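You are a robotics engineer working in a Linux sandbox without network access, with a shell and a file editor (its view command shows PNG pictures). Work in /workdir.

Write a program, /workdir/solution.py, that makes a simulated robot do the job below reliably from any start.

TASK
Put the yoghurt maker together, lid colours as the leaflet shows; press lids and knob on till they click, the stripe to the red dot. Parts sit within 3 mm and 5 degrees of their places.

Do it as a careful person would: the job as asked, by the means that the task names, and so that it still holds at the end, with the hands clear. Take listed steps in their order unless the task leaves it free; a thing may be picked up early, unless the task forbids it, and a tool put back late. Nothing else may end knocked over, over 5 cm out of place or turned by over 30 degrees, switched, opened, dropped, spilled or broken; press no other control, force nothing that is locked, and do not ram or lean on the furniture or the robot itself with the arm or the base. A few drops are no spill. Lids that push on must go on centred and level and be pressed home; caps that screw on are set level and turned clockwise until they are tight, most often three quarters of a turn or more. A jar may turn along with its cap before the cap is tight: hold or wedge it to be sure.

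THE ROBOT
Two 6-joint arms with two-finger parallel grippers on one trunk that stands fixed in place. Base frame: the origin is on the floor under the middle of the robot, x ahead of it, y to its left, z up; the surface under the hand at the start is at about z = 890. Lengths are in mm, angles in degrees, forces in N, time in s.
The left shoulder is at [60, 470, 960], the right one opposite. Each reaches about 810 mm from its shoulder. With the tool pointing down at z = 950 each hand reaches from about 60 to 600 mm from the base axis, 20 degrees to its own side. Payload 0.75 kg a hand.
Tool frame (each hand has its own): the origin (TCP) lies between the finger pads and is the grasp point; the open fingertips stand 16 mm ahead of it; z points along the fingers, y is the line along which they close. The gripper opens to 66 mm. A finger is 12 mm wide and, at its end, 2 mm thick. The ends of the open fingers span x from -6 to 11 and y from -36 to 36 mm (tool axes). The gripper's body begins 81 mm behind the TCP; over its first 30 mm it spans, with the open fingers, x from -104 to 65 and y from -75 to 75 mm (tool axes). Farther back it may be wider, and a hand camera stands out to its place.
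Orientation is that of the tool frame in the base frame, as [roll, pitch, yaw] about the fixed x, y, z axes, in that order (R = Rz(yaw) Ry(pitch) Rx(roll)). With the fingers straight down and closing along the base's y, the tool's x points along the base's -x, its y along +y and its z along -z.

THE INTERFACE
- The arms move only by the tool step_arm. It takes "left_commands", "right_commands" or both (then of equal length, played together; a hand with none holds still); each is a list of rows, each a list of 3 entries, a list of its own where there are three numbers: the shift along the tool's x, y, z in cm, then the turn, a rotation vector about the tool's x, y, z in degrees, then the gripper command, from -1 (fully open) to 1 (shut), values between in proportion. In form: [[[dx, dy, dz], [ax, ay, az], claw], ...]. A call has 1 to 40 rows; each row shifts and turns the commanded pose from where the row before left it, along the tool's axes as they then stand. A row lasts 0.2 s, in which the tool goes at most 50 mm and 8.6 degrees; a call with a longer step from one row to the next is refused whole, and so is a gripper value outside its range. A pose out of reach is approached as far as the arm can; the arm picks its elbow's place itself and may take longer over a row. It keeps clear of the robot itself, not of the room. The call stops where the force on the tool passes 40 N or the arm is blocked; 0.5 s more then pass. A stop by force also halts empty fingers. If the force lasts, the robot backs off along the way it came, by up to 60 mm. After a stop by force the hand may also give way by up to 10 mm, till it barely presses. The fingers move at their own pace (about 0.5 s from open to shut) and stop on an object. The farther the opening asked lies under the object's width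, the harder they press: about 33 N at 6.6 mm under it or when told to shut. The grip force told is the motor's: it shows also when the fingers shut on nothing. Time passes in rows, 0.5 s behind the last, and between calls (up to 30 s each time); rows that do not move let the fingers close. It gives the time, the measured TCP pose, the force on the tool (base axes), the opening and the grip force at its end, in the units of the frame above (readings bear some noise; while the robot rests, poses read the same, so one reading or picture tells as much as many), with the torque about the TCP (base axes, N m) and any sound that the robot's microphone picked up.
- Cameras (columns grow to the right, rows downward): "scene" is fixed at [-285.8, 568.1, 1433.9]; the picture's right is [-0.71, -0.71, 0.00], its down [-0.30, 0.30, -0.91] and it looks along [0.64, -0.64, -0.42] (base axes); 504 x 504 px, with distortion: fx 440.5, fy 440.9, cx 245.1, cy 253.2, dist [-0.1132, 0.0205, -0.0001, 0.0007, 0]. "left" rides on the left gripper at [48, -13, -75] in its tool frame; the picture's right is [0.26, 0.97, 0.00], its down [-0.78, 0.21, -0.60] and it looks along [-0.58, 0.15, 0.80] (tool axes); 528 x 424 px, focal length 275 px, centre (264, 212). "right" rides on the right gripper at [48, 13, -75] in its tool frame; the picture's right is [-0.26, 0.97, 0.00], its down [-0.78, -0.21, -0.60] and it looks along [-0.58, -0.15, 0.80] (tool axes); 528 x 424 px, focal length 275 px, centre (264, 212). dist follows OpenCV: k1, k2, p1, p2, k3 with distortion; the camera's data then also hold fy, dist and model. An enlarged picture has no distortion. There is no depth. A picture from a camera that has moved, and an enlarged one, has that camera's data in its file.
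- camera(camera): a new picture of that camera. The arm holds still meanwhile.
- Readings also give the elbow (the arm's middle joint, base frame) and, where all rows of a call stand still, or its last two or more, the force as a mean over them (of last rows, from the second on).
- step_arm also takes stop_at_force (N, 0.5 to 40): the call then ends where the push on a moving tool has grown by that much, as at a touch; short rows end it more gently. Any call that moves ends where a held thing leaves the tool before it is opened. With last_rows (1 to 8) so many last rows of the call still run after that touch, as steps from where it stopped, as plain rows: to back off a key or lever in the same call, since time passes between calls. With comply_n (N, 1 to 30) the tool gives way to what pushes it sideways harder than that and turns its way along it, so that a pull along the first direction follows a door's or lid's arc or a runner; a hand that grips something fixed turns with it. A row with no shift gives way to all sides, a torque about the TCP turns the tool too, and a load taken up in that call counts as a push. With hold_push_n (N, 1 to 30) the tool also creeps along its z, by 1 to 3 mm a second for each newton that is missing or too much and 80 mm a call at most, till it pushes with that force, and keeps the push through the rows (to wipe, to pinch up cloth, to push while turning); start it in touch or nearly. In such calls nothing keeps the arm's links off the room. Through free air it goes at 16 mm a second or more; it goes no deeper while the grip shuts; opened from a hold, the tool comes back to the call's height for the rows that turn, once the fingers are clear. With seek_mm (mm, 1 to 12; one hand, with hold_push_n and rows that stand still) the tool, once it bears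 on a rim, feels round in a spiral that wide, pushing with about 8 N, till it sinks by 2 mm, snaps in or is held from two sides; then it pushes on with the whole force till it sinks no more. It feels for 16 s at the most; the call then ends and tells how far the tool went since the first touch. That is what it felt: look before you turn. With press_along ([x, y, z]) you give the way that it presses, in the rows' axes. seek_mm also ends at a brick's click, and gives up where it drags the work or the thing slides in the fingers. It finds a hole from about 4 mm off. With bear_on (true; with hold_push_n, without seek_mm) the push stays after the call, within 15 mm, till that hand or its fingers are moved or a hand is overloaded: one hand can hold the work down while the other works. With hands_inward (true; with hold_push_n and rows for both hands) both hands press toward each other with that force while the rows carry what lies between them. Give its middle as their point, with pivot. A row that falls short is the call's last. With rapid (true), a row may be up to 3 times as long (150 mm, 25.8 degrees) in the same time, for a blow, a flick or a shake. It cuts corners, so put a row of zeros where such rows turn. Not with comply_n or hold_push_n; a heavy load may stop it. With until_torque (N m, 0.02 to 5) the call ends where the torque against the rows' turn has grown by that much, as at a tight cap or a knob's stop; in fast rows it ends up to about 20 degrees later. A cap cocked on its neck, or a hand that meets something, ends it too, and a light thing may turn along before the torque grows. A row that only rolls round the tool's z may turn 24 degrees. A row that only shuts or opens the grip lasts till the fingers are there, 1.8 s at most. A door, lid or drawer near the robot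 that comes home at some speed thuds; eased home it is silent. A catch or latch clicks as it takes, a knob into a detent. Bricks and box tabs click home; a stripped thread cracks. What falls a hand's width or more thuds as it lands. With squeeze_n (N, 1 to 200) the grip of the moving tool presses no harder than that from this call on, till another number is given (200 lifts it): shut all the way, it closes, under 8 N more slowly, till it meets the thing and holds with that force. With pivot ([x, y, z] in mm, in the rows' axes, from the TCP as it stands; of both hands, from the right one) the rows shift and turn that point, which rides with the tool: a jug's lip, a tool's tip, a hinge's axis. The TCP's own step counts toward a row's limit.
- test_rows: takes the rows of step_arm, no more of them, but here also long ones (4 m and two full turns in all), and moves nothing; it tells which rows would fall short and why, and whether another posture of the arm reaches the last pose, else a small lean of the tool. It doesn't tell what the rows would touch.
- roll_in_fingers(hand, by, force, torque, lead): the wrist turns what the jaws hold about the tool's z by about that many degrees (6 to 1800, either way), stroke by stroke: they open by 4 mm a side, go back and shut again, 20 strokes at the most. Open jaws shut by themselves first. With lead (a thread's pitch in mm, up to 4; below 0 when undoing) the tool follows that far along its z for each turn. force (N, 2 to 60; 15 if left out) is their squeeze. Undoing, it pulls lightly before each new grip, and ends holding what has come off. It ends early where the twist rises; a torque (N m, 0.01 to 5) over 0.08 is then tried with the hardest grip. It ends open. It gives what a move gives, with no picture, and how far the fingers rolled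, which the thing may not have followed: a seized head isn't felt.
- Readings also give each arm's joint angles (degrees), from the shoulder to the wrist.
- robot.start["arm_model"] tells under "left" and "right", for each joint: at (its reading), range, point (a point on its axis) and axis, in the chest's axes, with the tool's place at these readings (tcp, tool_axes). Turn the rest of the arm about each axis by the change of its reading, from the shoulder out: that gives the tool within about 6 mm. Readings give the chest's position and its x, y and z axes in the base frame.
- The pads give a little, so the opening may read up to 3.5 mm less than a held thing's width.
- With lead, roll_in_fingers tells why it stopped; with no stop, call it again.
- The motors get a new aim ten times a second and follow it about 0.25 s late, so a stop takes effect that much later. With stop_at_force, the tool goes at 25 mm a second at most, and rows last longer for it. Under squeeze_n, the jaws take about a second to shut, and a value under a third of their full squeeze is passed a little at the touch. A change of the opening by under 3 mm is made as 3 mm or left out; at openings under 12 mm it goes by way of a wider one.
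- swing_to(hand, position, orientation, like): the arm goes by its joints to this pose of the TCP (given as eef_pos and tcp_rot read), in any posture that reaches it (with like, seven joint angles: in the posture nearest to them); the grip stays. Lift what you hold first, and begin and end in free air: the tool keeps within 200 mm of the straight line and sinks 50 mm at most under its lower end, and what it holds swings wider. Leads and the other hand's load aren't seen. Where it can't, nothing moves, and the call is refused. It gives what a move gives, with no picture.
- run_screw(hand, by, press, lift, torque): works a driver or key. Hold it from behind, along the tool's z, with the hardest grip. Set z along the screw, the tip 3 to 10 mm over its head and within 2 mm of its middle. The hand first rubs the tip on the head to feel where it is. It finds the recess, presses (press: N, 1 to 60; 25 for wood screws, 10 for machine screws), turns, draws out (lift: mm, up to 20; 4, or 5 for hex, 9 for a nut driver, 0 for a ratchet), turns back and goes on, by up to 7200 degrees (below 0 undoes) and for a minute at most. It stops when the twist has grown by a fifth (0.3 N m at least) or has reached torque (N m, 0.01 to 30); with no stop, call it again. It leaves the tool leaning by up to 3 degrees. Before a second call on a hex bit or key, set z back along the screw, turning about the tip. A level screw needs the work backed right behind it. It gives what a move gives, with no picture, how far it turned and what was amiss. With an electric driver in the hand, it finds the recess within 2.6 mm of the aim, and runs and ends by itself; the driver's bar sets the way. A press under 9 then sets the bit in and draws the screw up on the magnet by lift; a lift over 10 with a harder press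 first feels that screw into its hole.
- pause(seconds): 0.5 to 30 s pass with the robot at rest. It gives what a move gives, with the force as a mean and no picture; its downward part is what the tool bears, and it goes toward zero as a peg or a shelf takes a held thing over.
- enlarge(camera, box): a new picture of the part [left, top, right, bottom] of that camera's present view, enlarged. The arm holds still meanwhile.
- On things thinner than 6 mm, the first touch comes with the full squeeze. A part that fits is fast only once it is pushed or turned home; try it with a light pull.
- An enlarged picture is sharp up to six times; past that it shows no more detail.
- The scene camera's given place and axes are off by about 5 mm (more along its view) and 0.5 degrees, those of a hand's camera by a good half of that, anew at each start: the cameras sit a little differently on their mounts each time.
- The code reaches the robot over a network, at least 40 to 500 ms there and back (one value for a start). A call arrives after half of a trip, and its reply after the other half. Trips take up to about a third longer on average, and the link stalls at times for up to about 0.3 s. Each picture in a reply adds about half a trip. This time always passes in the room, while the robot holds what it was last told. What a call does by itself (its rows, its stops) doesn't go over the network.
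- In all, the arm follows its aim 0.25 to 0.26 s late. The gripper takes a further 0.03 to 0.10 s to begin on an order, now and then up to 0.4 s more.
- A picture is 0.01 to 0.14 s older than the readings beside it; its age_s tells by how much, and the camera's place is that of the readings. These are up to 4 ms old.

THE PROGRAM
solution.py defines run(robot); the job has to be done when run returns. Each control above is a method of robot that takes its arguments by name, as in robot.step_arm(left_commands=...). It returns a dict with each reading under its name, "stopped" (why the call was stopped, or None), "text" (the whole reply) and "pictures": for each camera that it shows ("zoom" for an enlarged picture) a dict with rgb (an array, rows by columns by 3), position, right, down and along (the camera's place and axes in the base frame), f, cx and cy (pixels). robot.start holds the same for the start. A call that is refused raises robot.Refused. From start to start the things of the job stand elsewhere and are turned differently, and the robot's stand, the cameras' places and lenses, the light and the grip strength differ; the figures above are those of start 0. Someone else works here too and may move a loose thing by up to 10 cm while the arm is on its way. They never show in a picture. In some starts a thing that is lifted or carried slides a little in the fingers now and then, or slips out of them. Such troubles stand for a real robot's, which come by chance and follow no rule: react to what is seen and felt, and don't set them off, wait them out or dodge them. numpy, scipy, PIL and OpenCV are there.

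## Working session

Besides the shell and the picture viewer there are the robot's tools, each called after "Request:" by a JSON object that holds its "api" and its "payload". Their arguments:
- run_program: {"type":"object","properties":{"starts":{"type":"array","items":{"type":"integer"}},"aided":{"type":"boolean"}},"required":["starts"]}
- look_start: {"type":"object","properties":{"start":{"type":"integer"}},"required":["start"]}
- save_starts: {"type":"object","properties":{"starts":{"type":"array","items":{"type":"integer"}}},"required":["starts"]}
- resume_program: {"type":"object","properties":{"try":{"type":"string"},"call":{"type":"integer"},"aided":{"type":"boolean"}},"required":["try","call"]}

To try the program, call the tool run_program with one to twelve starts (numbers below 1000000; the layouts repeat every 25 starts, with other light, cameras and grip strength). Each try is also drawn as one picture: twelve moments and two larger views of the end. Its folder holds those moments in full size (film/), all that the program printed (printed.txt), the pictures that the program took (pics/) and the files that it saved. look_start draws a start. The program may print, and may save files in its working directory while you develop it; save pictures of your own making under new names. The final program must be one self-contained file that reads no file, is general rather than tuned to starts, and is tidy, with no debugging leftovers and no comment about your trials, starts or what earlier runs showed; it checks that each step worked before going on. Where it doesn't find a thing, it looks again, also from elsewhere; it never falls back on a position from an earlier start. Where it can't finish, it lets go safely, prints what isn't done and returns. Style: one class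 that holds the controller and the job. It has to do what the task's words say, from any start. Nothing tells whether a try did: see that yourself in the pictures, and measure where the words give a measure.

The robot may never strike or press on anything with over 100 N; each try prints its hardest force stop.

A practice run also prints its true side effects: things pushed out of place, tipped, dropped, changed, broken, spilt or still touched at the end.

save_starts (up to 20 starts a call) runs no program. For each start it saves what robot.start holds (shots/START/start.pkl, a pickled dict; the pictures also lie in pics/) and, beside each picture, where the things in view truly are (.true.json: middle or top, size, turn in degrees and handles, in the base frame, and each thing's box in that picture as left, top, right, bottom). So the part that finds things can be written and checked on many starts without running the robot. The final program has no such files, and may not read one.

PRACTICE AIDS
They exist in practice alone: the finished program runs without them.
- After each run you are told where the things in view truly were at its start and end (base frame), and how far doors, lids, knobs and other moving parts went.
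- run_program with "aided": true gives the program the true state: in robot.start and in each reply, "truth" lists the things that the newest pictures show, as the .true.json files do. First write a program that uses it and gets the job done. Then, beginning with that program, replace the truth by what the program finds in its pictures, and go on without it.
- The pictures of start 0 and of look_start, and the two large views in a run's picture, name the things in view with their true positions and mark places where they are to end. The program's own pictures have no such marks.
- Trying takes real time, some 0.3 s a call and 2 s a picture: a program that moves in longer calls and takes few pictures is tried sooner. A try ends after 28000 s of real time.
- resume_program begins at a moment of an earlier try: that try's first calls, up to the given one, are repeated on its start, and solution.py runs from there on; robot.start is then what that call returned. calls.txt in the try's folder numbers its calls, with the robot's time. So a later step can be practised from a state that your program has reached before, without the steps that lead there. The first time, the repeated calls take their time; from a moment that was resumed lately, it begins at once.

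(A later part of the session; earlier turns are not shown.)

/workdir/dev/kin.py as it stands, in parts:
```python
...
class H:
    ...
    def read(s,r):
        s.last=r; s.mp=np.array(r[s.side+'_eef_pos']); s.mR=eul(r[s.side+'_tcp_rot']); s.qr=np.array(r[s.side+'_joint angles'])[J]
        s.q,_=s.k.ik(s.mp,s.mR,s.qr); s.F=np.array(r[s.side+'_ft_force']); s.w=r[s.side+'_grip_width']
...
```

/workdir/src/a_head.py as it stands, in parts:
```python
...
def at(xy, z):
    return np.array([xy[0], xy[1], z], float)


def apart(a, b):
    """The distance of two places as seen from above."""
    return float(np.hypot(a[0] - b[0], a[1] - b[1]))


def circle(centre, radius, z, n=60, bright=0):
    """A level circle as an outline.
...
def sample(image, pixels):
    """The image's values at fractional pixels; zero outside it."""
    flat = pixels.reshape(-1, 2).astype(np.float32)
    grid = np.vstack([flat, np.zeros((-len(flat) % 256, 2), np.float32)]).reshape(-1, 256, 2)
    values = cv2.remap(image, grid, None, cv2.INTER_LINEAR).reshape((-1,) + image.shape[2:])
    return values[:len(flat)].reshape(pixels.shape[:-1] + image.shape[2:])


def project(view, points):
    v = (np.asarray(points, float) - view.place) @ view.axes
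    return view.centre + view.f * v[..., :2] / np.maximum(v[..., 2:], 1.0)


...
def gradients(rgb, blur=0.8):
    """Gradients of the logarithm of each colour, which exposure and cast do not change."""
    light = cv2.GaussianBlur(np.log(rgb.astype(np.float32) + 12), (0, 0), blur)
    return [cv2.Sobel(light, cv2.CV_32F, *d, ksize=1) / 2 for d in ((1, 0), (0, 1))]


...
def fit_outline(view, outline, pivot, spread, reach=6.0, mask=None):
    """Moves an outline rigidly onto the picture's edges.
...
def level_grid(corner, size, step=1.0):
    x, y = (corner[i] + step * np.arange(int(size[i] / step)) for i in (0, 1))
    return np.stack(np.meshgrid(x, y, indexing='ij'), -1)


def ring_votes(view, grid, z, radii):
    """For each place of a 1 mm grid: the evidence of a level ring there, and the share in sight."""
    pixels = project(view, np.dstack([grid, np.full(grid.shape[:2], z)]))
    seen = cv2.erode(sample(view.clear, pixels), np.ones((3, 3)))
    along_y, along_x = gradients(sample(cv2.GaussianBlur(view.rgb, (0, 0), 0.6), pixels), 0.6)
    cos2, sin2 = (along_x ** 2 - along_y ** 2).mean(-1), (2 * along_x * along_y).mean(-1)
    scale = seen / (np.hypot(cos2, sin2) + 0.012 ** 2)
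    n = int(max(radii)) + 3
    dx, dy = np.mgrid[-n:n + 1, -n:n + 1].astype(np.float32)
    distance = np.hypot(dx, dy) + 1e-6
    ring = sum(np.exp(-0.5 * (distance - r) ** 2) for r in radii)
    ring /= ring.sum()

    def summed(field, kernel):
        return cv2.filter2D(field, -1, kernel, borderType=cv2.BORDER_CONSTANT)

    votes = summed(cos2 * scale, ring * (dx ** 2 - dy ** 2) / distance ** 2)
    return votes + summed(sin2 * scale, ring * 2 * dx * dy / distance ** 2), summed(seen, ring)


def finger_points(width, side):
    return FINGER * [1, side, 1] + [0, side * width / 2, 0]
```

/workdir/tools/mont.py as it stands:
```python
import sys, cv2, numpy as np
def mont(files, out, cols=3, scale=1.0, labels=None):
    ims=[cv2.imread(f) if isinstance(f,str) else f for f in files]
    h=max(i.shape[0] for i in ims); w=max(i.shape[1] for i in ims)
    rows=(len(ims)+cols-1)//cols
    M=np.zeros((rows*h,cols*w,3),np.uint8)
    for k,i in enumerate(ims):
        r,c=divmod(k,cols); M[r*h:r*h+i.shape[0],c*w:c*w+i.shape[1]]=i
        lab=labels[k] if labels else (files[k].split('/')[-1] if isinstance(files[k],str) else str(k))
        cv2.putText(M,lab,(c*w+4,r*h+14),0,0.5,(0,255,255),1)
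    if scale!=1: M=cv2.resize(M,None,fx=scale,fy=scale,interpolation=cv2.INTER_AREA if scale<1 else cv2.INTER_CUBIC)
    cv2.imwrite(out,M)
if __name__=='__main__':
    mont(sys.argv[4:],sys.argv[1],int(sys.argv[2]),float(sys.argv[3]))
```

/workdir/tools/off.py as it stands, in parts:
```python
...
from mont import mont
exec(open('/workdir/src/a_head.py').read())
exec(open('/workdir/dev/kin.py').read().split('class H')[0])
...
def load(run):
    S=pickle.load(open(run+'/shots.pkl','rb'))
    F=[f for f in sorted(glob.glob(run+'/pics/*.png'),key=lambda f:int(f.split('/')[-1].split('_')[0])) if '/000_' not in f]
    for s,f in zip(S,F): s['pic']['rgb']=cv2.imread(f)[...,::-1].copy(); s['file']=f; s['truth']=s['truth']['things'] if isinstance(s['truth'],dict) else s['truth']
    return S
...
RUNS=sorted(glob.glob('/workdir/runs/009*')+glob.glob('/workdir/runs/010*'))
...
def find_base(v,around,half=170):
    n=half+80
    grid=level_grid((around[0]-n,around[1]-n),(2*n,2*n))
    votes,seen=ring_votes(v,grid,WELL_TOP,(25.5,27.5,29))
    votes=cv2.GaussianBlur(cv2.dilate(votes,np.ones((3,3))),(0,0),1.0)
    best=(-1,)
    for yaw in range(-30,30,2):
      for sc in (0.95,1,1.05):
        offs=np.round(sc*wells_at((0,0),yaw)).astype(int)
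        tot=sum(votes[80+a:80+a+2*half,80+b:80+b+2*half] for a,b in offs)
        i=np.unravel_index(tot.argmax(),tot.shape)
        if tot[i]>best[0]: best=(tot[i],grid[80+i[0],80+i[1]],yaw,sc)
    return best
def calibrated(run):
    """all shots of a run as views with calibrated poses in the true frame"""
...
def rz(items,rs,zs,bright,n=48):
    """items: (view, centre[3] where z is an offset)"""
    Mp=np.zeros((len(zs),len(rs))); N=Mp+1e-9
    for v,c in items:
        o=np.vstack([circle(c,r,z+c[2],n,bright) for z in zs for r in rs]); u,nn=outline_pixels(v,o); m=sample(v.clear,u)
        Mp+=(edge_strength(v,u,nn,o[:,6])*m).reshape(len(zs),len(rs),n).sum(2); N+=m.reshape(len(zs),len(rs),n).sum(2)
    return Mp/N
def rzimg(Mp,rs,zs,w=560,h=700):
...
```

View /workdir/view/a.png

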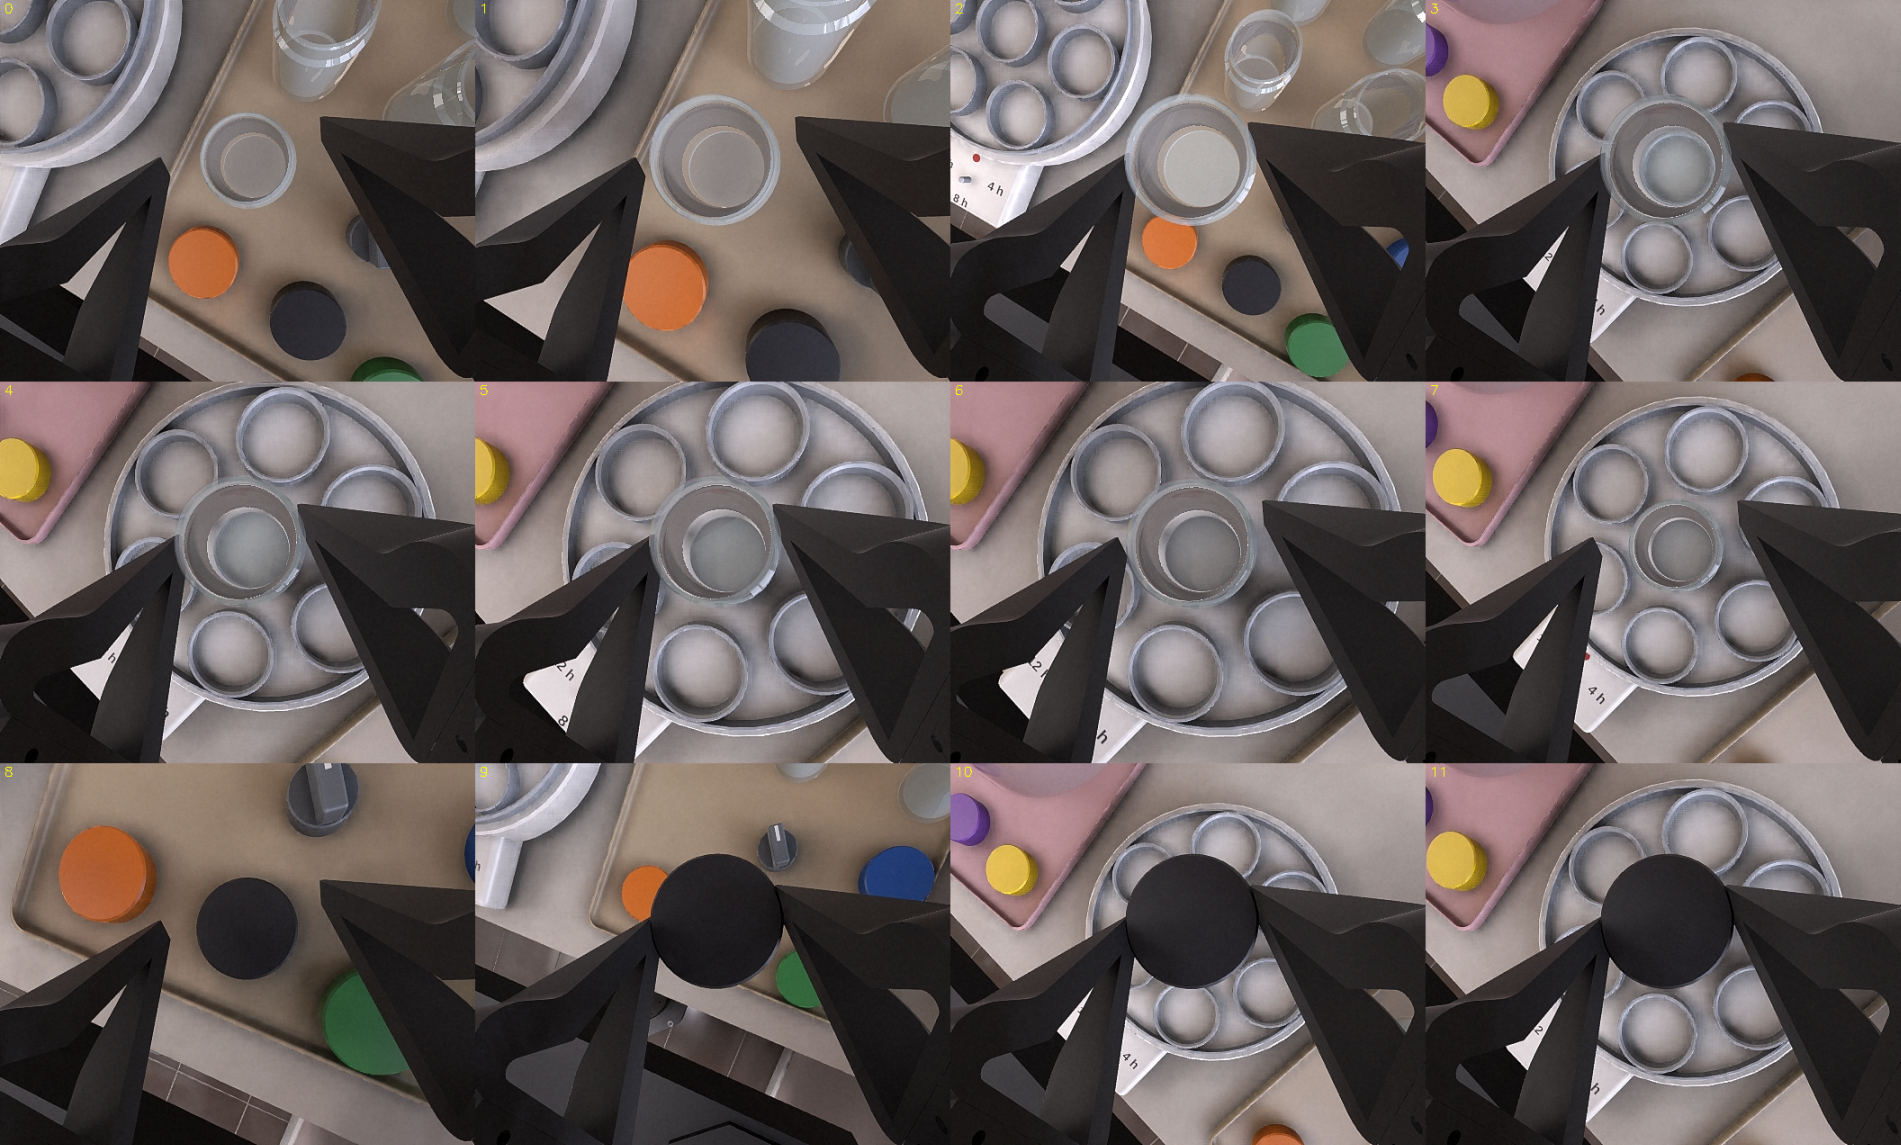

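```bash
cd /workdir; cat > tools/u3.py <<'E'
exec(open('/workdir/tools/off.py').read())
V=[]
for run in RUNS:
    if 'start12' in run: continue
    V+=calibrated(run)
for v in V: del v.gradients
pickle.dump(V,open('view/V.pkl','wb'))
print(len(V), V[3].truth)
E
python3 tools/u3.py
cat > tools/u4.py <<'E'
exec(open('/workdir/tools/off.py').read())
V=pickle.load(open('view/V.pkl','rb'))
items=[];near=[]
for v in V:
    if v.side!='right' or v.tag not in('survey','jar'): continue
    v.gradients=gradients(v.rgb)
    for t in v.truth:
        if t['name']!='yoghurt jar': continue
        c=at(t['centre'],t['foot_top_z'][1])
        if np.linalg.norm(c-v.place)>260: continue
        o=np.vstack([circle(c,20.8,c[2],60,1),circle(c,23.2,c[2]-1,60,-1)])
        f=fit_outline(v,o,c,[3,3,.3,.01,.01,.01],reach=6)
        if f.seen>.9 and f.score>.35:
            sl=apart(c,v.place)/(v.place[2]-c[2])
            (items if sl>.25 else near).append((v,c+f.shift))
print(len(items),len(near))
rs=np.arange(17,28,.2); zs=np.arange(-76,6,1.)
ims=[]
for it in (items[::2],near):
    for b in (1,-1): ims.append(rzimg(rz(it,rs,zs,b,32),rs,zs,440,800))
cv2.imwrite('view/a.png',np.hstack(ims))
E
python3 tools/u4.py
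```

```text
324 [{'name': 'yoghurt maker base', 'centre': [468.0, -20.0, 913.0], 'size': [228.0, 288.0, 46.0], 'yaw': -88.0, 'tilt': 0, 'foot_top_z': [890.0, 936.0]}, {'name': 'yoghurt jar', 'centre': [625.0, -215.0, 928.0], 'size': [50.0, 50.0, 68.0], 'yaw': -90.0, 'tilt': 0, 'foot_top_z': [894.0, 962.0]}, {'name': 'yoghurt jar', 'centre': [625.0, -300.0, 928.0], 'size': [50.0, 50.0, 68.0], 'yaw': -90.0, 'tilt': 0, 'foot_top_z': [894.0, 962.0]}, {'name': 'yoghurt jar', 'centre': [625.0, -385.0, 928.0], 'size': [50.0, 50.0, 68.0], 'yaw': -90.0, 'tilt': 0, 'foot_top_z': [894.0, 962.0]}, {'name': 'yoghurt jar', 'centre': [545.0, -215.0, 928.0], 'size': [50.0, 50.0, 68.0], 'yaw': -90.0, 'tilt': 0, 'foot_top_z': [894.0, 962.0]}, {'name': 'yoghurt jar', 'centre': [545.0, -300.0, 928.0], 'size': [50.0, 50.0, 68.0], 'yaw': -90.0, 'tilt': 0, 'foot_top_z': [894.0, 962.0]}, {'name': 'yoghurt jar', 'centre': [550.0, -403.0, 928.0], 'size': [50.0, 50.0, 68.0], 'yaw': -80.0, 'tilt': 0, 'foot_top_z': [894.0, 962.0]}, {'name': 'yoghurt jar', 'centre': [465.0, -215.0, 928.0], 'size': [50.0, 50.0, 68.0], 'yaw': -90.0, 'tilt': 0, 'foot_top_z': [894.0, 962.0]}, {'name': 'yoghurt maker cover', 'centre': [551.0, 273.0, 948.0], 'size': [220.0, 220.0, 109.0], 'yaw': -89.0, 'tilt': 0, 'foot_top_z': [894.0, 1003.0]}, {'name': 'red jar lid', 'centre': [379.0, 360.0, 900.0], 'size': [52.0, 52.0, 13.0], 'yaw': -89.0, 'tilt': 0, 'foot_top_z': [894.0, 907.0]}, {'name': 'orange jar lid', 'centre': [385.0, -215.0, 900.0], 'size': [52.0, 52.0, 13.0], 'yaw': -90.0, 'tilt': 0, 'foot_top_z': [894.0, 907.0]}, {'name': 'yellow jar lid', 'centre': [382.0, 180.0, 900.0], 'size': [52.0, 52.0, 13.0], 'yaw': -89.0, 'tilt': 0, 'foot_top_z': [894.0, 907.0]}, {'name': 'green jar lid', 'centre': [385.0, -385.0, 900.0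], 'size': [52.0, 52.0, 13.0], 'yaw': -90.0, 'tilt': 0, 'foot_top_z': [894.0, 907.0]}, {'name': 'blue jar lid', 'centre': [465.0, -385.0, 900.0], 'size': [52.0, 52.0, 13.0], 'yaw': -90.0, 'tilt': 0, 'foot_top_z': [894.0, 907.0]}, {'name': 'purple jar lid', 'centre': [359.0, 290.0, 900.0], 'size': [52.0, 52.0, 13.0], 'yaw': 91.0, 'tilt': 0, 'foot_top_z': [894.0, 907.0]}, {'name': 'black jar lid', 'centre': [385.0, -300.0, 900.0], 'size': [52.0, 52.0, 13.0], 'yaw': -90.0, 'tilt': 0, 'foot_top_z': [894.0, 907.0]}]
74 32
```

View /workdir/view/a.png

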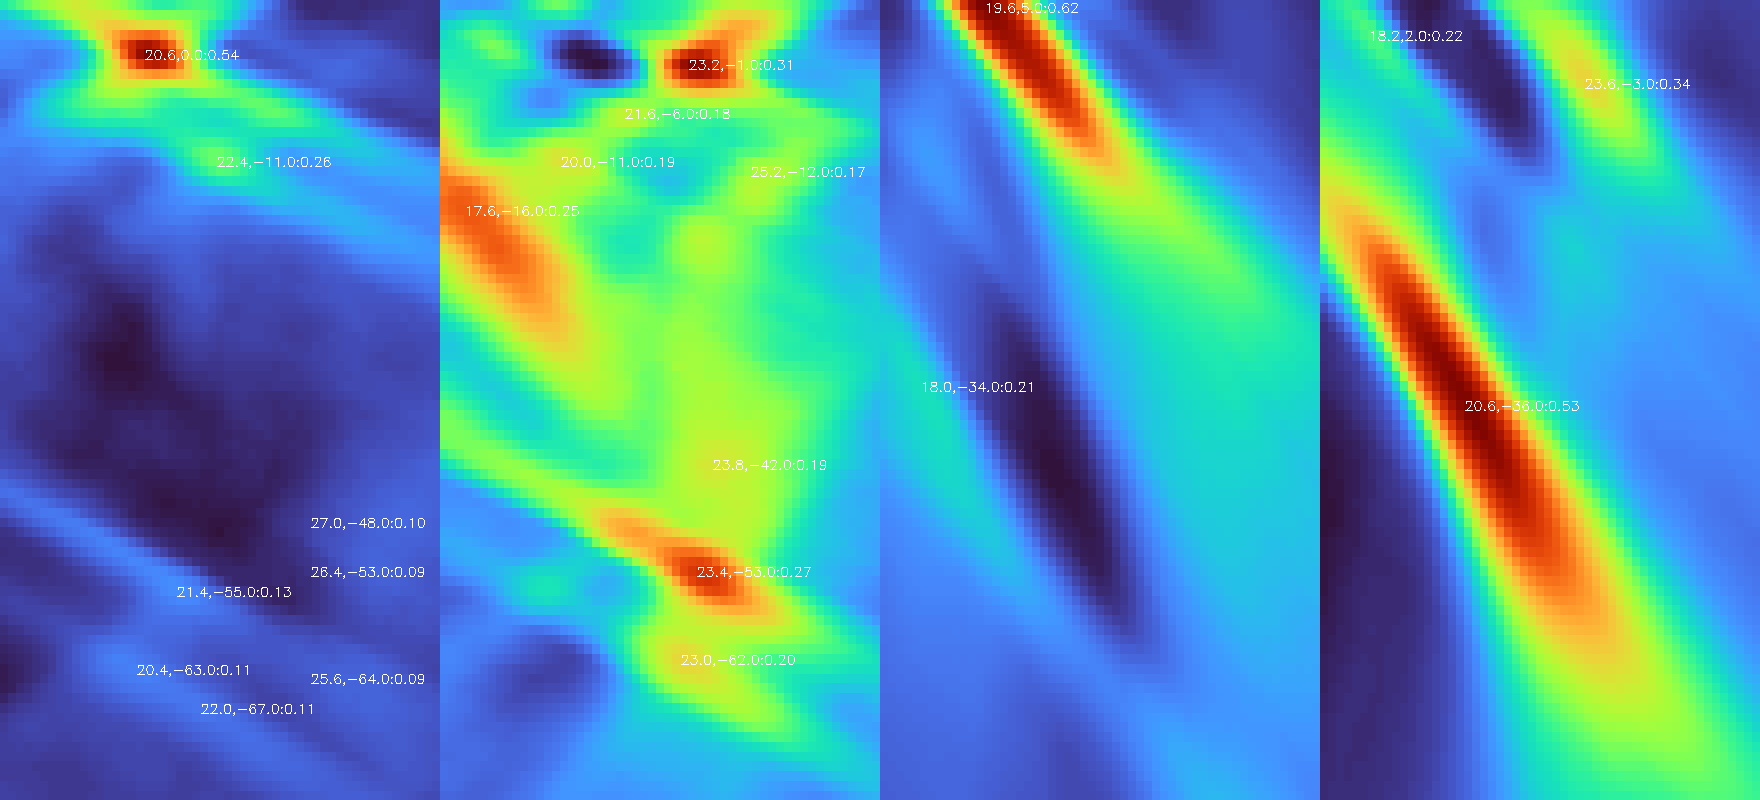

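```bash
cd /workdir; python3 - <<'E'
import json,glob,numpy as np
for s in range(25):
    T={}
    for f in glob.glob(f'shots/{s}/pics/*.true.json'):
        d=json.load(open(f)); d=d['things'] if isinstance(d,dict) else d
        for t in d: T[t['name'],tuple(t['centre'])]=t
    J=[k[1][:2] for k in T if k[0]=='yoghurt jar']
    far=max(J,key=lambda p:np.hypot(p[0]-60,p[1]+470))
    o={k[0].split()[0] if 'lid' in k[0] else k[0].split()[-1]:tuple(int(x) for x in k[1][:2]) for k in T if k[0]!='yoghurt jar'}
    print(s,len(J),far,int(np.hypot(far[0]-60,far[1]+470)),o)
E
cat > tools/u5.py <<'E'
exec(open('/workdir/tools/off.py').read())
V=pickle.load(open('view/V.pkl','rb'))
ims=[]
for run in RUNS:
    vs=[v for v in V if v.run==run and v.side=='right' and v.tag in('survey','start')]
    if not vs: continue
    grid=level_grid((300,-620),(600,560))
    A=0;B=0
    t=time.time()
    for v in vs:
        votes,seen=ring_votes(v,grid,962,(20.6,23.2))
        slope=np.linalg.norm(grid-v.place[:2],axis=2)/(v.place[2]-962)
        w=np.clip(1.3-slope,0,1)
        A=A+w*cv2.GaussianBlur(cv2.dilate(votes,np.ones((3,3))),(0,0),1.2); B=B+w*seen
    M=(A/(B+0.4)).astype(np.float32)
    pk=np.argwhere((M==cv2.dilate(M,np.ones((31,31))))&(M>0.1)); pk=sorted(pk.tolist(),key=lambda p:-M[p[0],p[1]])[:11]
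    J=np.array(list({tuple(t['centre'][:2]) for v in V if v.run==run for t in v.truth if t['name']=='yoghurt jar'}))
    print(run[-7:],'%.1f'%(time.time()-t),' '.join('%.2f%s'%(M[i,j],'*' if np.linalg.norm(J-grid[i,j],axis=1).min()<10 else str(grid[i,j].astype(int))) for i,j in pk))
    ims.append(cv2.applyColorMap(np.clip(M*500,0,255).astype(np.uint8),cv2.COLORMAP_TURBO)[::-1,::-1].copy())
mont(ims,'view/a.png',4,0.7)
E
python3 tools/u5.py
```

```text
0 7 (625.0, -265.0) 601 {'base': (533, -65), 'cover': (552, 242), 'red': (374, 316), 'orange': (385, -265), 'yellow': (391, 136), 'green': (366, -426), 'blue': (468, -461), 'purple': (392, 218), 'black': (385, -350)}
1 7 (625.0, -215.0) 619 {'base': (468, -20), 'cover': (551, 273), 'red': (379, 360), 'orange': (385, -215), 'yellow': (382, 180), 'green': (385, -385), 'blue': (465, -385), 'purple': (359, 290), 'black': (385, -300)}
2 7 (625.0, -215.0) 619 {'base': (481, -11), 'cover': (552, 283), 'red': (372, 384), 'orange': (398, -213), 'yellow': (386, 186), 'green': (385, -385), 'blue': (465, -385), 'purple': (396, 295), 'black': (385, -300)}
3 7 (625.0, -215.0) 619 {'base': (510, -11), 'cover': (555, 280), 'red': (373, 356), 'orange': (385, -215), 'yellow': (385, 190), 'green': (385, -409), 'blue': (465, -385), 'purple': (385, 280), 'black': (385, -300)}
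4 7 (640.0, -216.0) 633 {'base': (469, -11), 'cover': (555, 300), 'red': (393, 391), 'orange': (385, -215), 'yellow': (393, 195), 'green': (385, -385), 'blue': (474, -395), 'purple': (385, 285), 'black': (386, -280)}
5 7 (751.0, -400.0) 694 {'base': (521, -9), 'cover': (555, 280), 'red': (385, 370), 'orange': (385, -215), 'yellow': (385, 190), 'green': (367, -405), 'blue': (465, -385), 'purple': (385, 280), 'black': (385, -300)}
6 7 (625.0, -215.0) 619 {'base': (485, -7), 'cover': (540, 284), 'red': (368, 371), 'orange': (385, -215), 'yellow': (371, 191), 'green': (385, -385), 'blue': (465, -385), 'purple': (349, 267), 'black': (393, -308)}
7 7 (784.0, -423.0) 725 {'base': (464, -16), 'cover': (546, 271), 'red': (362, 353), 'orange': (385, -215), 'green': (385, -385), 'blue': (465, -385), 'purple': (377, 261), 'black': (385, -300), 'knob': (447, -303)}
8 7 (761.0, -458.0) 701 {'base': (491, -56), 'cover': (555, 230), 'red': (385, 320), 'orange': (385, -265), 'yellow': (385, 140), 'green': (385, -435), 'blue': (465, -435), 'purple': (395, 215), 'black': (385, -350)}
9 7 (782.0, -406.0) 724 {'base': (515, -13), 'cover': (544, 275), 'red': (371, 359), 'orange': (385, -215), 'yellow': (377, 179), 'green': (385, -385), 'blue': (465, -385), 'purple': (374, 269), 'black': (370, -286)}
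10 7 (675.0, -265.0) 648 {'base': (571, -70), 'cover': (597, 213), 'red': (428, 305), 'orange': (435, -265), 'yellow': (426, 125), 'green': (435, -435), 'blue': (515, -435), 'purple': (436, 199), 'black': (435, -350)}
11 7 (801.0, -434.0) 741 {'base': (506, -63), 'cover': (547, 223), 'red': (380, 320), 'orange': (375, -261), 'yellow': (374, 140), 'green': (372, -431), 'blue': (452, -432), 'purple': (377, 230), 'black': (387, -342)}
12 7 (775.0, -388.0) 719 {'base': (469, -14), 'cover': (537, 289), 'red': (363, 372), 'orange': (385, -215), 'yellow': (370, 192), 'green': (376, -410), 'blue': (465, -385), 'purple': (370, 292), 'black': (385, -300)}
13 7 (625.0, -215.0) 619 {'base': (505, -16), 'cover': (528, 308), 'red': (351, 358), 'orange': (385, -215), 'yellow': (383, 189), 'green': (374, -401), 'blue': (465, -385), 'purple': (377, 279), 'black': (385, -300)}
14 7 (732.0, -397.0) 675 {'base': (495, -20), 'cover': (558, 263), 'red': (392, 365), 'orange': (385, -215), 'yellow': (388, 173), 'green': (385, -385), 'blue': (465, -385), 'purple': (388, 263), 'black': (385, -300)}
15 7 (735.0, -391.0) 679 {'base': (522, -22), 'cover': (537, 285), 'red': (369, 364), 'orange': (385, -215), 'yellow': (369, 191), 'green': (385, -385), 'blue': (465, -385), 'purple': (367, 281), 'black': (385, -300)}
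16 7 (774.0, -470.0) 714 {'base': (562, -61), 'cover': (588, 218), 'red': (412, 295), 'orange': (435, -265), 'yellow': (419, 127), 'green': (435, -435), 'blue': (515, -435), 'purple': (418, 217), 'black': (435, -350)}
17 7 (625.0, -315.0) 585 {'base': (530, -112), 'cover': (555, 180), 'red': (385, 270), 'orange': (385, -315), 'yellow': (385, 90), 'green': (367, -460), 'blue': (465, -485), 'purple': (385, 180), 'black': (381, -381)}
18 7 (801.0, -386.0) 745 {'base': (507, -3), 'cover': (553, 272), 'red': (384, 364), 'orange': (373, -233), 'yellow': (382, 184), 'green': (385, -385), 'blue': (465, -385), 'purple': (383, 274), 'black': (385, -300)}
19 7 (797.0, -404.0) 739 {'base': (492, -22), 'cover': (549, 283), 'red': (375, 369), 'orange': (385, -215), 'yellow': (386, 180), 'green': (385, -385), 'blue': (465, -385), 'purple': (372, 287), 'black': (370, -291)}
20 7 (727.0, -445.0) 667 {'base': (471, 1), 'cover': (555, 280), 'red': (385, 370), 'orange': (385, -215), 'yellow': (385, 190), 'green': (401, -391), 'blue': (465, -385), 'purple': (385, 280), 'black': (385, -300)}
21 7 (625.0, -215.0) 619 {'base': (514, -5), 'cover': (544, 270), 'red': (385, 370), 'orange': (385, -215), 'yellow': (385, 190), 'green': (385, -385), 'blue': (465, -385), 'purple': (385, 280), 'black': (385, -300)}
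22 7 (731.0, -436.0) 671 {'base': (509, -70), 'cover': (538, 225), 'red': (378, 329), 'orange': (385, -265), 'yellow': (367, 137), 'green': (369, -418), 'blue': (443, -461), 'purple': (353, 248), 'black': (385, -350)}
23 7 (625.0, -215.0) 619 {'base': (508, -11), 'cover': (540, 276), 'red': (378, 369), 'orange': (385, -215), 'yellow': (373, 180), 'green': (385, -385), 'blue': (465, -385), 'purple': (370, 270), 'black': (385, -300)}
24 7 (617.0, -216.0) 612 {'base': (538, -18), 'cover': (545, 258), 'red': (377, 352), 'orange': (377, -216), 'yellow': (373, 172), 'green': (377, -386), 'blue': (457, -386), 'purple': (374, 276), 'black': (377, -301)}
_start1 0.6 0.53* 0.52* 0.51* 0.50* 0.47* 0.42* 0.37* 0.34[ 410 -224] 0.32[ 411 -287] 0.31[439 -74] 0.31[ 496 -101]
start10 0.5 0.54* 0.51* 0.50* 0.49* 0.47[ 534 -115] 0.44[ 586 -158] 0.42* 0.41[ 445 -430] 0.39[ 638 -104] 0.38[585 -72] 0.34*
_start5 0.5 0.62* 0.59* 0.54* 0.54* 0.45* 0.38* 0.33[ 412 -286] 0.33[531 -88] 0.32[ 411 -221] 0.31[480 -61] 0.31[594 -64]
_start8 0.5 0.56* 0.54* 0.52* 0.52* 0.51* 0.43* 0.40[ 402 -432] 0.40[ 511 -141] 0.39[ 409 -261] 0.35[458 -90] 0.34[ 563 -123]
start11 0.5 0.59* 0.53* 0.53* 0.51* 0.50* 0.48* 0.46[ 529 -147] 0.39[ 458 -427] 0.34[ 582 -122] 0.33[ 472 -107] 0.32[ 353 -262]
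start14 0.5 0.59* 0.57* 0.55* 0.52* 0.42* 0.36[ 413 -288] 0.34* 0.31[457 -61] 0.29[522 -99] 0.29[ 404 -395] 0.28[568 -61]
start16 0.5 0.52* 0.50* 0.49* 0.48* 0.46[ 583 -147] 0.46* 0.38[ 527 -114] 0.36[ 483 -422] 0.35[630 -91] 0.33* 0.32[ 451 -262]
start17 0.5 0.53* 0.53* 0.53[ 548 -195] 0.46[ 550 -134] 0.45* 0.44* 0.43* 0.41* 0.40[ 600 -172] 0.39[ 494 -154] 0.38[604 -87]
start18 0.5 0.55* 0.51* 0.51* 0.49* 0.49* 0.40* 0.36[479 -61] 0.35[526 -72] 0.30[ 403 -234] 0.29[ 367 -298] 0.27[ 359 -241]
_start2 0.5 0.52* 0.51* 0.50* 0.48* 0.47* 0.45* 0.37* 0.32[510 -91] 0.31[ 421 -223] 0.29[451 -61] 0.28[ 411 -288]
_start7 0.5 0.57* 0.54* 0.54* 0.53* 0.48* 0.39[ 413 -286] 0.38* 0.34[ 413 -223] 0.32[494 -96] 0.30[ 364 -224] 0.29[437 -61]
```

View /workdir/view/a.png

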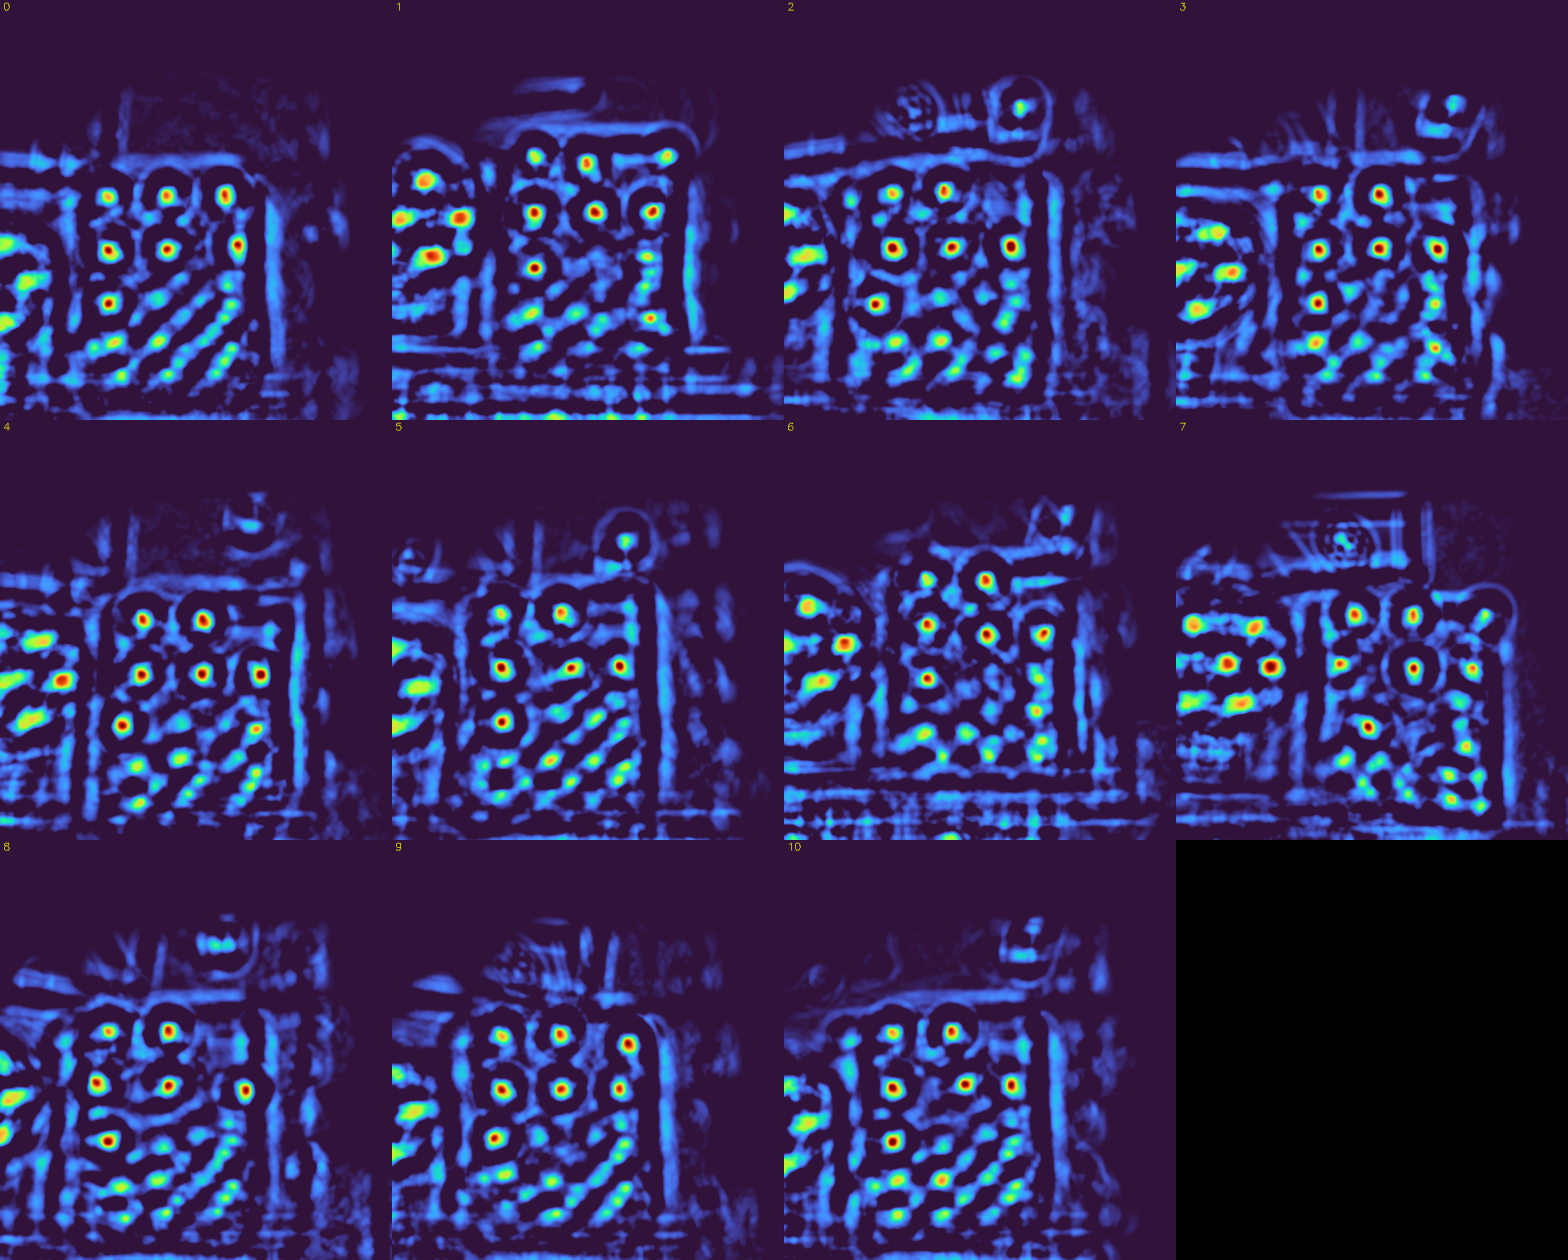

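```bash
cd /workdir; python3 - <<'E'
s=open('src/a_head.py').read()
i=s.index('def ring_votes'); j=s.index('def finger_points')
s=s[:i]+'''def ring_votes(view, grid, z, edges):
    """For each place of a 1 mm grid: the evidence of a level ring there, and the share in sight.

    edges lists the radius and the bright side of each of the ring's edges.
    """
    pixels = project(view, np.dstack([grid, np.full(grid.shape[:2], z)]))
    seen = cv2.erode(sample(view.clear, pixels), np.ones((3, 3)))
    along_y, along_x = gradients(sample(cv2.GaussianBlur(view.rgb, (0, 0), 0.6), pixels), 0.6)
    cos2, sin2 = (along_x ** 2 - along_y ** 2).mean(-1), (2 * along_x * along_y).mean(-1)
    scale = seen / (np.hypot(cos2, sin2) + 0.012 ** 2)
    cos1, sin1 = along_x.mean(-1) * np.sqrt(scale), along_y.mean(-1) * np.sqrt(scale)
    n = int(max(r for r, _ in edges)) + 3
    dx, dy = np.mgrid[-n:n + 1, -n:n + 1].astype(np.float32)
    distance = np.hypot(dx, dy) + 1e-6
    dx, dy = dx / distance, dy / distance
    rings = [np.exp(-0.5 * (distance - r) ** 2) for r, _ in edges]
    whole = sum(rings)
    signed = sum(ring * bright for ring, (_, bright) in zip(rings, edges))
    unsigned = sum(ring * (bright == 0) for ring, (_, bright) in zip(rings, edges))

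    def summed(field, kernel):
        return cv2.filter2D(field, -1, kernel / whole.sum(), borderType=cv2.BORDER_CONSTANT)

    votes = summed(cos2 * scale, unsigned * (dx ** 2 - dy ** 2)) + summed(sin2 * scale, unsigned * 2 * dx * dy)
    return votes + summed(cos1, signed * dx) + summed(sin1, signed * dy), summed(seen, whole)


'''+s[j:]
open('src/a_head.py','w').write(s)
s=open('tools/off.py').read()
s=s.replace("(25.5,27.5,29))","((26,1),(28.8,-1)))")
open('tools/off.py','w').write(s)
E
cat > tools/u5.py <<'E'
exec(open('/workdir/tools/off.py').read())
V=pickle.load(open('view/V.pkl','rb'))
def test(side,name,z,edges,n=11,tags=('survey','start'),show=None,mx=1.3):
  ims=[]
  print(side,name,z,edges)
  for run in RUNS:
    vs=[v for v in V if v.run==run and v.side==side and v.tag in tags]
    if not vs: continue
    grid=level_grid((300,-620 if side=='right' else 0),(600,560))
    A=0;B=0
    for v in vs:
        votes,seen=ring_votes(v,grid,z,edges)
        slope=np.linalg.norm(grid-v.place[:2],axis=2)/(v.place[2]-z)
        w=np.clip(mx-slope,0,1)
        A=A+w*cv2.GaussianBlur(cv2.dilate(votes,np.ones((3,3))),(0,0),1.2); B=B+w*seen
    M=(A/(B+0.3)).astype(np.float32)
    pk=np.argwhere((M==cv2.dilate(M,np.ones((31,31))))&(M>0.05)); pk=sorted(pk.tolist(),key=lambda p:-M[p[0],p[1]])[:n]
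    J=np.array(list({tuple(t['centre'][:2]) for v in V if v.run==run for t in v.truth if name in t['name']})+[(0,0)])
    print(run[-7:],' '.join('%.2f%s'%(M[i,j],'*' if np.linalg.norm(J-grid[i,j],axis=1).min()<12 else str(grid[i,j].astype(int))) for i,j in pk))
    ims.append(cv2.applyColorMap(np.clip(M*500,0,255).astype(np.uint8),cv2.COLORMAP_TURBO)[::-1,::-1].copy())
  if show: mont(ims,show,4,0.7)
if __name__=='__main__':
  test('right','yoghurt jar',962,((20.4,1),(23.4,-1)))
  test('right','lid',906.5,((25.7,0),),7)
  test('left','lid',906.5,((25.7,0),),6)
  test('right','knob',905,((17,0),),4)
  test('left','cover',1003,((12,-1),),3)
E
python3 tools/u5.py
```

```text
right yoghurt jar 962 ((20.4, 1), (23.4, -1))
_start1 0.32* 0.32* 0.27* 0.25* 0.24* 0.23* 0.19* 0.14[561 -64] 0.11[332 -71] 0.11[ 588 -224] 0.11[429 -66]
start10 0.33* 0.25* 0.24* 0.22* 0.21* 0.17[300 -70] 0.17[ 305 -381] 0.15[ 589 -137] 0.14[ 304 -291] 0.13* 0.13[ 534 -150]
_start5 0.41* 0.31* 0.31* 0.27* 0.26* 0.25* 0.23* 0.16[596 -64] 0.11[544 -80] 0.11[ 707 -399] 0.11[ 445 -109]
_start8 0.41* 0.37* 0.36* 0.32* 0.32* 0.30* 0.22[ 748 -455] 0.20[ 571 -102] 0.16[504 -66] 0.13[ 585 -251] 0.12[ 429 -494]
start11 0.34* 0.33* 0.31* 0.29* 0.28* 0.21* 0.17[ 300 -417] 0.13[ 586 -104] 0.13[517 -70] 0.12[ 571 -133] 0.12[ 300 -383]
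start14 0.40* 0.32* 0.29* 0.25* 0.24* 0.21* 0.18* 0.12[585 -64] 0.11[ 638 -258] 0.11[ 311 -382] 0.10[ 689 -397]
start16 0.30* 0.29* 0.29* 0.29* 0.27* 0.19* 0.16[ 761 -461] 0.16[ 720 -451] 0.13[ 647 -362] 0.13[ 584 -114] 0.13[583 -70]
start17 0.32* 0.32* 0.28* 0.26* 0.26* 0.26* 0.20* 0.17[ 607 -150] 0.13[ 552 -113] 0.13[ 562 -206] 0.13[ 300 -384]
start18 0.28* 0.27* 0.26* 0.21* 0.21* 0.16* 0.12[ 746 -391] 0.11[582 -70] 0.11[ 645 -261] 0.11[ 585 -167] 0.10[ 587 -328]
_start2 0.38* 0.33* 0.33* 0.31* 0.29* 0.25* 0.24* 0.17[566 -70] 0.12[443 -65] 0.12[ 630 -435] 0.12[469 -69]
_start7 0.37* 0.32* 0.29* 0.29* 0.28* 0.22* 0.16[ 773 -416] 0.14[ 730 -414] 0.11[557 -63] 0.11[535 -67] 0.10[ 507 -101]
right lid 906.5 ((25.7, 0),)
_start1 0.87* 0.86* 0.84* 0.84* 0.51[505 -83] 0.43[ 544 -402] 0.42[ 638 -378]
start10 0.87* 0.83* 0.81* 0.79* 0.53[547 -92] 0.48[ 678 -100] 0.47[ 609 -131]
_start5 0.89* 0.87* 0.84* 0.80* 0.52[552 -74] 0.47[ 549 -384] 0.45[ 469 -292]
_start8 0.85* 0.83* 0.83* 0.80* 0.52[ 463 -264] 0.51[585 -87] 0.51[ 518 -120]
start11 0.87* 0.85* 0.85* 0.81* 0.52[ 537 -128] 0.49[605 -93] 0.48[471 -89]
start14 0.88* 0.84* 0.83* 0.75* 0.49[531 -83] 0.46[ 545 -316] 0.44[ 541 -387]
start16 0.88* 0.87* 0.83* 0.83* 0.54[538 -90] 0.50[ 600 -113] 0.42[674 -87]
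start17 0.88* 0.85* 0.83* 0.81* 0.63[ 562 -177] 0.56[ 498 -140] 0.52[ 569 -105]
start18 0.86* 0.84* 0.81* 0.79* 0.56[550 -65] 0.49[ 540 -412] 0.41[ 464 -213]
_start2 0.88* 0.88* 0.86* 0.84* 0.56[524 -73] 0.39[ 620 -397] 0.39[ 545 -384]
_start7 0.89* 0.87* 0.83* 0.83* 0.52[502 -78] 0.46[ 546 -384] 0.41[ 462 -214]
left lid 906.5 ((25.7, 0),)
_start1 0.88* 0.82* 0.81* 0.62[501  47] 0.55[562  14] 0.51[438  11]
start10 0.78* 0.77* 0.76* 0.30[653 221] 0.28[637 160] 0.27[693 334]
_start5 0.87* 0.82* 0.79* 0.53[564  47] 0.51[627   9] 0.51[494  27]
_start8 0.87* 0.84* 0.82* 0.43[527   4] 0.36[573 195] 0.27[474   0]
start11 0.87* 0.82* 0.79* 0.47[546   0] 0.27[488   9] 0.25[563 180]
start14 0.83* 0.80* 0.73* 0.54[530  42] 0.49[456  13] 0.48[590   8]
start16 0.85* 0.84* 0.82* 0.44[600   5] 0.34[627 178] 0.31[680 345]
start17 0.86* 0.84* 0.84* 0.34[585 175] 0.25[644  75] 0.24[641 289]
start18 0.85* 0.81* 0.78* 0.52[611  30] 0.48[543  61] 0.45[543   0]
_start2 0.84* 0.75* 0.61* 0.56[503  49] 0.52[444  14] 0.52[566 264]
_start7 0.88* 0.83* 0.79* 0.59[494  45] 0.53[432  14] 0.50[560  17]
right knob 905 ((17, 0),)
_start1 0.60[ 465 -300] 0.40[ 358 -417] 0.34[ 548 -209] 0.34[ 459 -374]
start10 0.58[ 517 -349] 0.44[613 -66] 0.41[ 610 -129] 0.37[545 -95]
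_start5 0.58* 0.41[ 552 -211] 0.35[549 -75] 0.34[ 373 -392]
_start8 0.55[ 477 -331] 0.38[584 -84] 0.37[ 387 -421] 0.36[ 537 -355]
start11 0.62[ 455 -347] 0.46[539 -61] 0.38[ 532 -128] 0.37[ 343 -462]
start14 0.56[ 476 -324] 0.37[ 361 -422] 0.35[458 -61] 0.33[ 552 -214]
start16 0.60* 0.41[ 598 -118] 0.40[536 -91] 0.37[ 407 -466]
start17 0.58[ 456 -403] 0.50[ 558 -179] 0.45[ 566 -102] 0.44[ 495 -135]
start18 0.55[ 450 -313] 0.41[544 -67] 0.39[ 358 -420] 0.35[ 555 -192]
_start2 0.64[ 468 -278] 0.38[519 -73] 0.37[ 357 -420] 0.35[ 396 -303]
_start7 0.57* 0.37[ 360 -420] 0.35[ 552 -212] 0.34[ 388 -204]
left cover 1003 ((12, -1),)
_start1 0.53[305 233] 0.48[544 225] 0.46[442  32]
start10 0.50[573  22] 0.44[616  96] 0.44[458   0]
_start5 0.48[547 222] 0.45[575  66] 0.45[329 294]
_start8 0.47[510 304] 0.44[330 287] 0.41[430  74]
start11 0.47[300 223] 0.45[561  31] 0.44[481  38]
start14 0.48[471  68] 0.47[545 216] 0.43[554  30]
start16 0.58[325 405] 0.51[564  65] 0.47[603  10]
start17 0.45[307 222] 0.44[592  75] 0.43[330 284]
start18 0.50[568  82] 0.42[306 239] 0.41[328 303]
_start2 0.57[543  67] 0.54[450  41] 0.50[307 231]
_start7 0.51[304 237] 0.51[440  41] 0.46[412  85]
```

```bash
cd /workdir; cat > tools/u6.py <<'E'
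exec(open('/workdir/tools/off.py').read())
V=pickle.load(open('view/V.pkl','rb'))
ims=[]
for run in RUNS:
    vs=[v for v in V if v.run==run and v.tag=='leaflet']
    if vs: ims.append(vs[1].rgb[...,::-1]); 
    if vs and len(ims)==11: ims.append(vs[2].rgb[...,::-1])
mont(ims,'view/a.png',4,0.9)
E
python3 tools/u6.py; ls runs/007_start0/pics runs/008_start0/pics | grep zoom | head -30
```

```text
035_zoom.json
035_zoom.png
040_zoom.json
040_zoom.png
007_zoom.json
007_zoom.png
008_zoom.json
008_zoom.png
009_zoom.json
009_zoom.png
012_zoom.json
012_zoom.png
013_zoom.json
013_zoom.png
020_zoom.json
020_zoom.png
021_zoom.json
021_zoom.png
026_zoom.json
026_zoom.png
031_zoom.json
031_zoom.png
034_zoom.json
034_zoom.png
046_zoom.json
046_zoom.png
099_zoom.json
099_zoom.png
102_zoom.json
102_zoom.png
```

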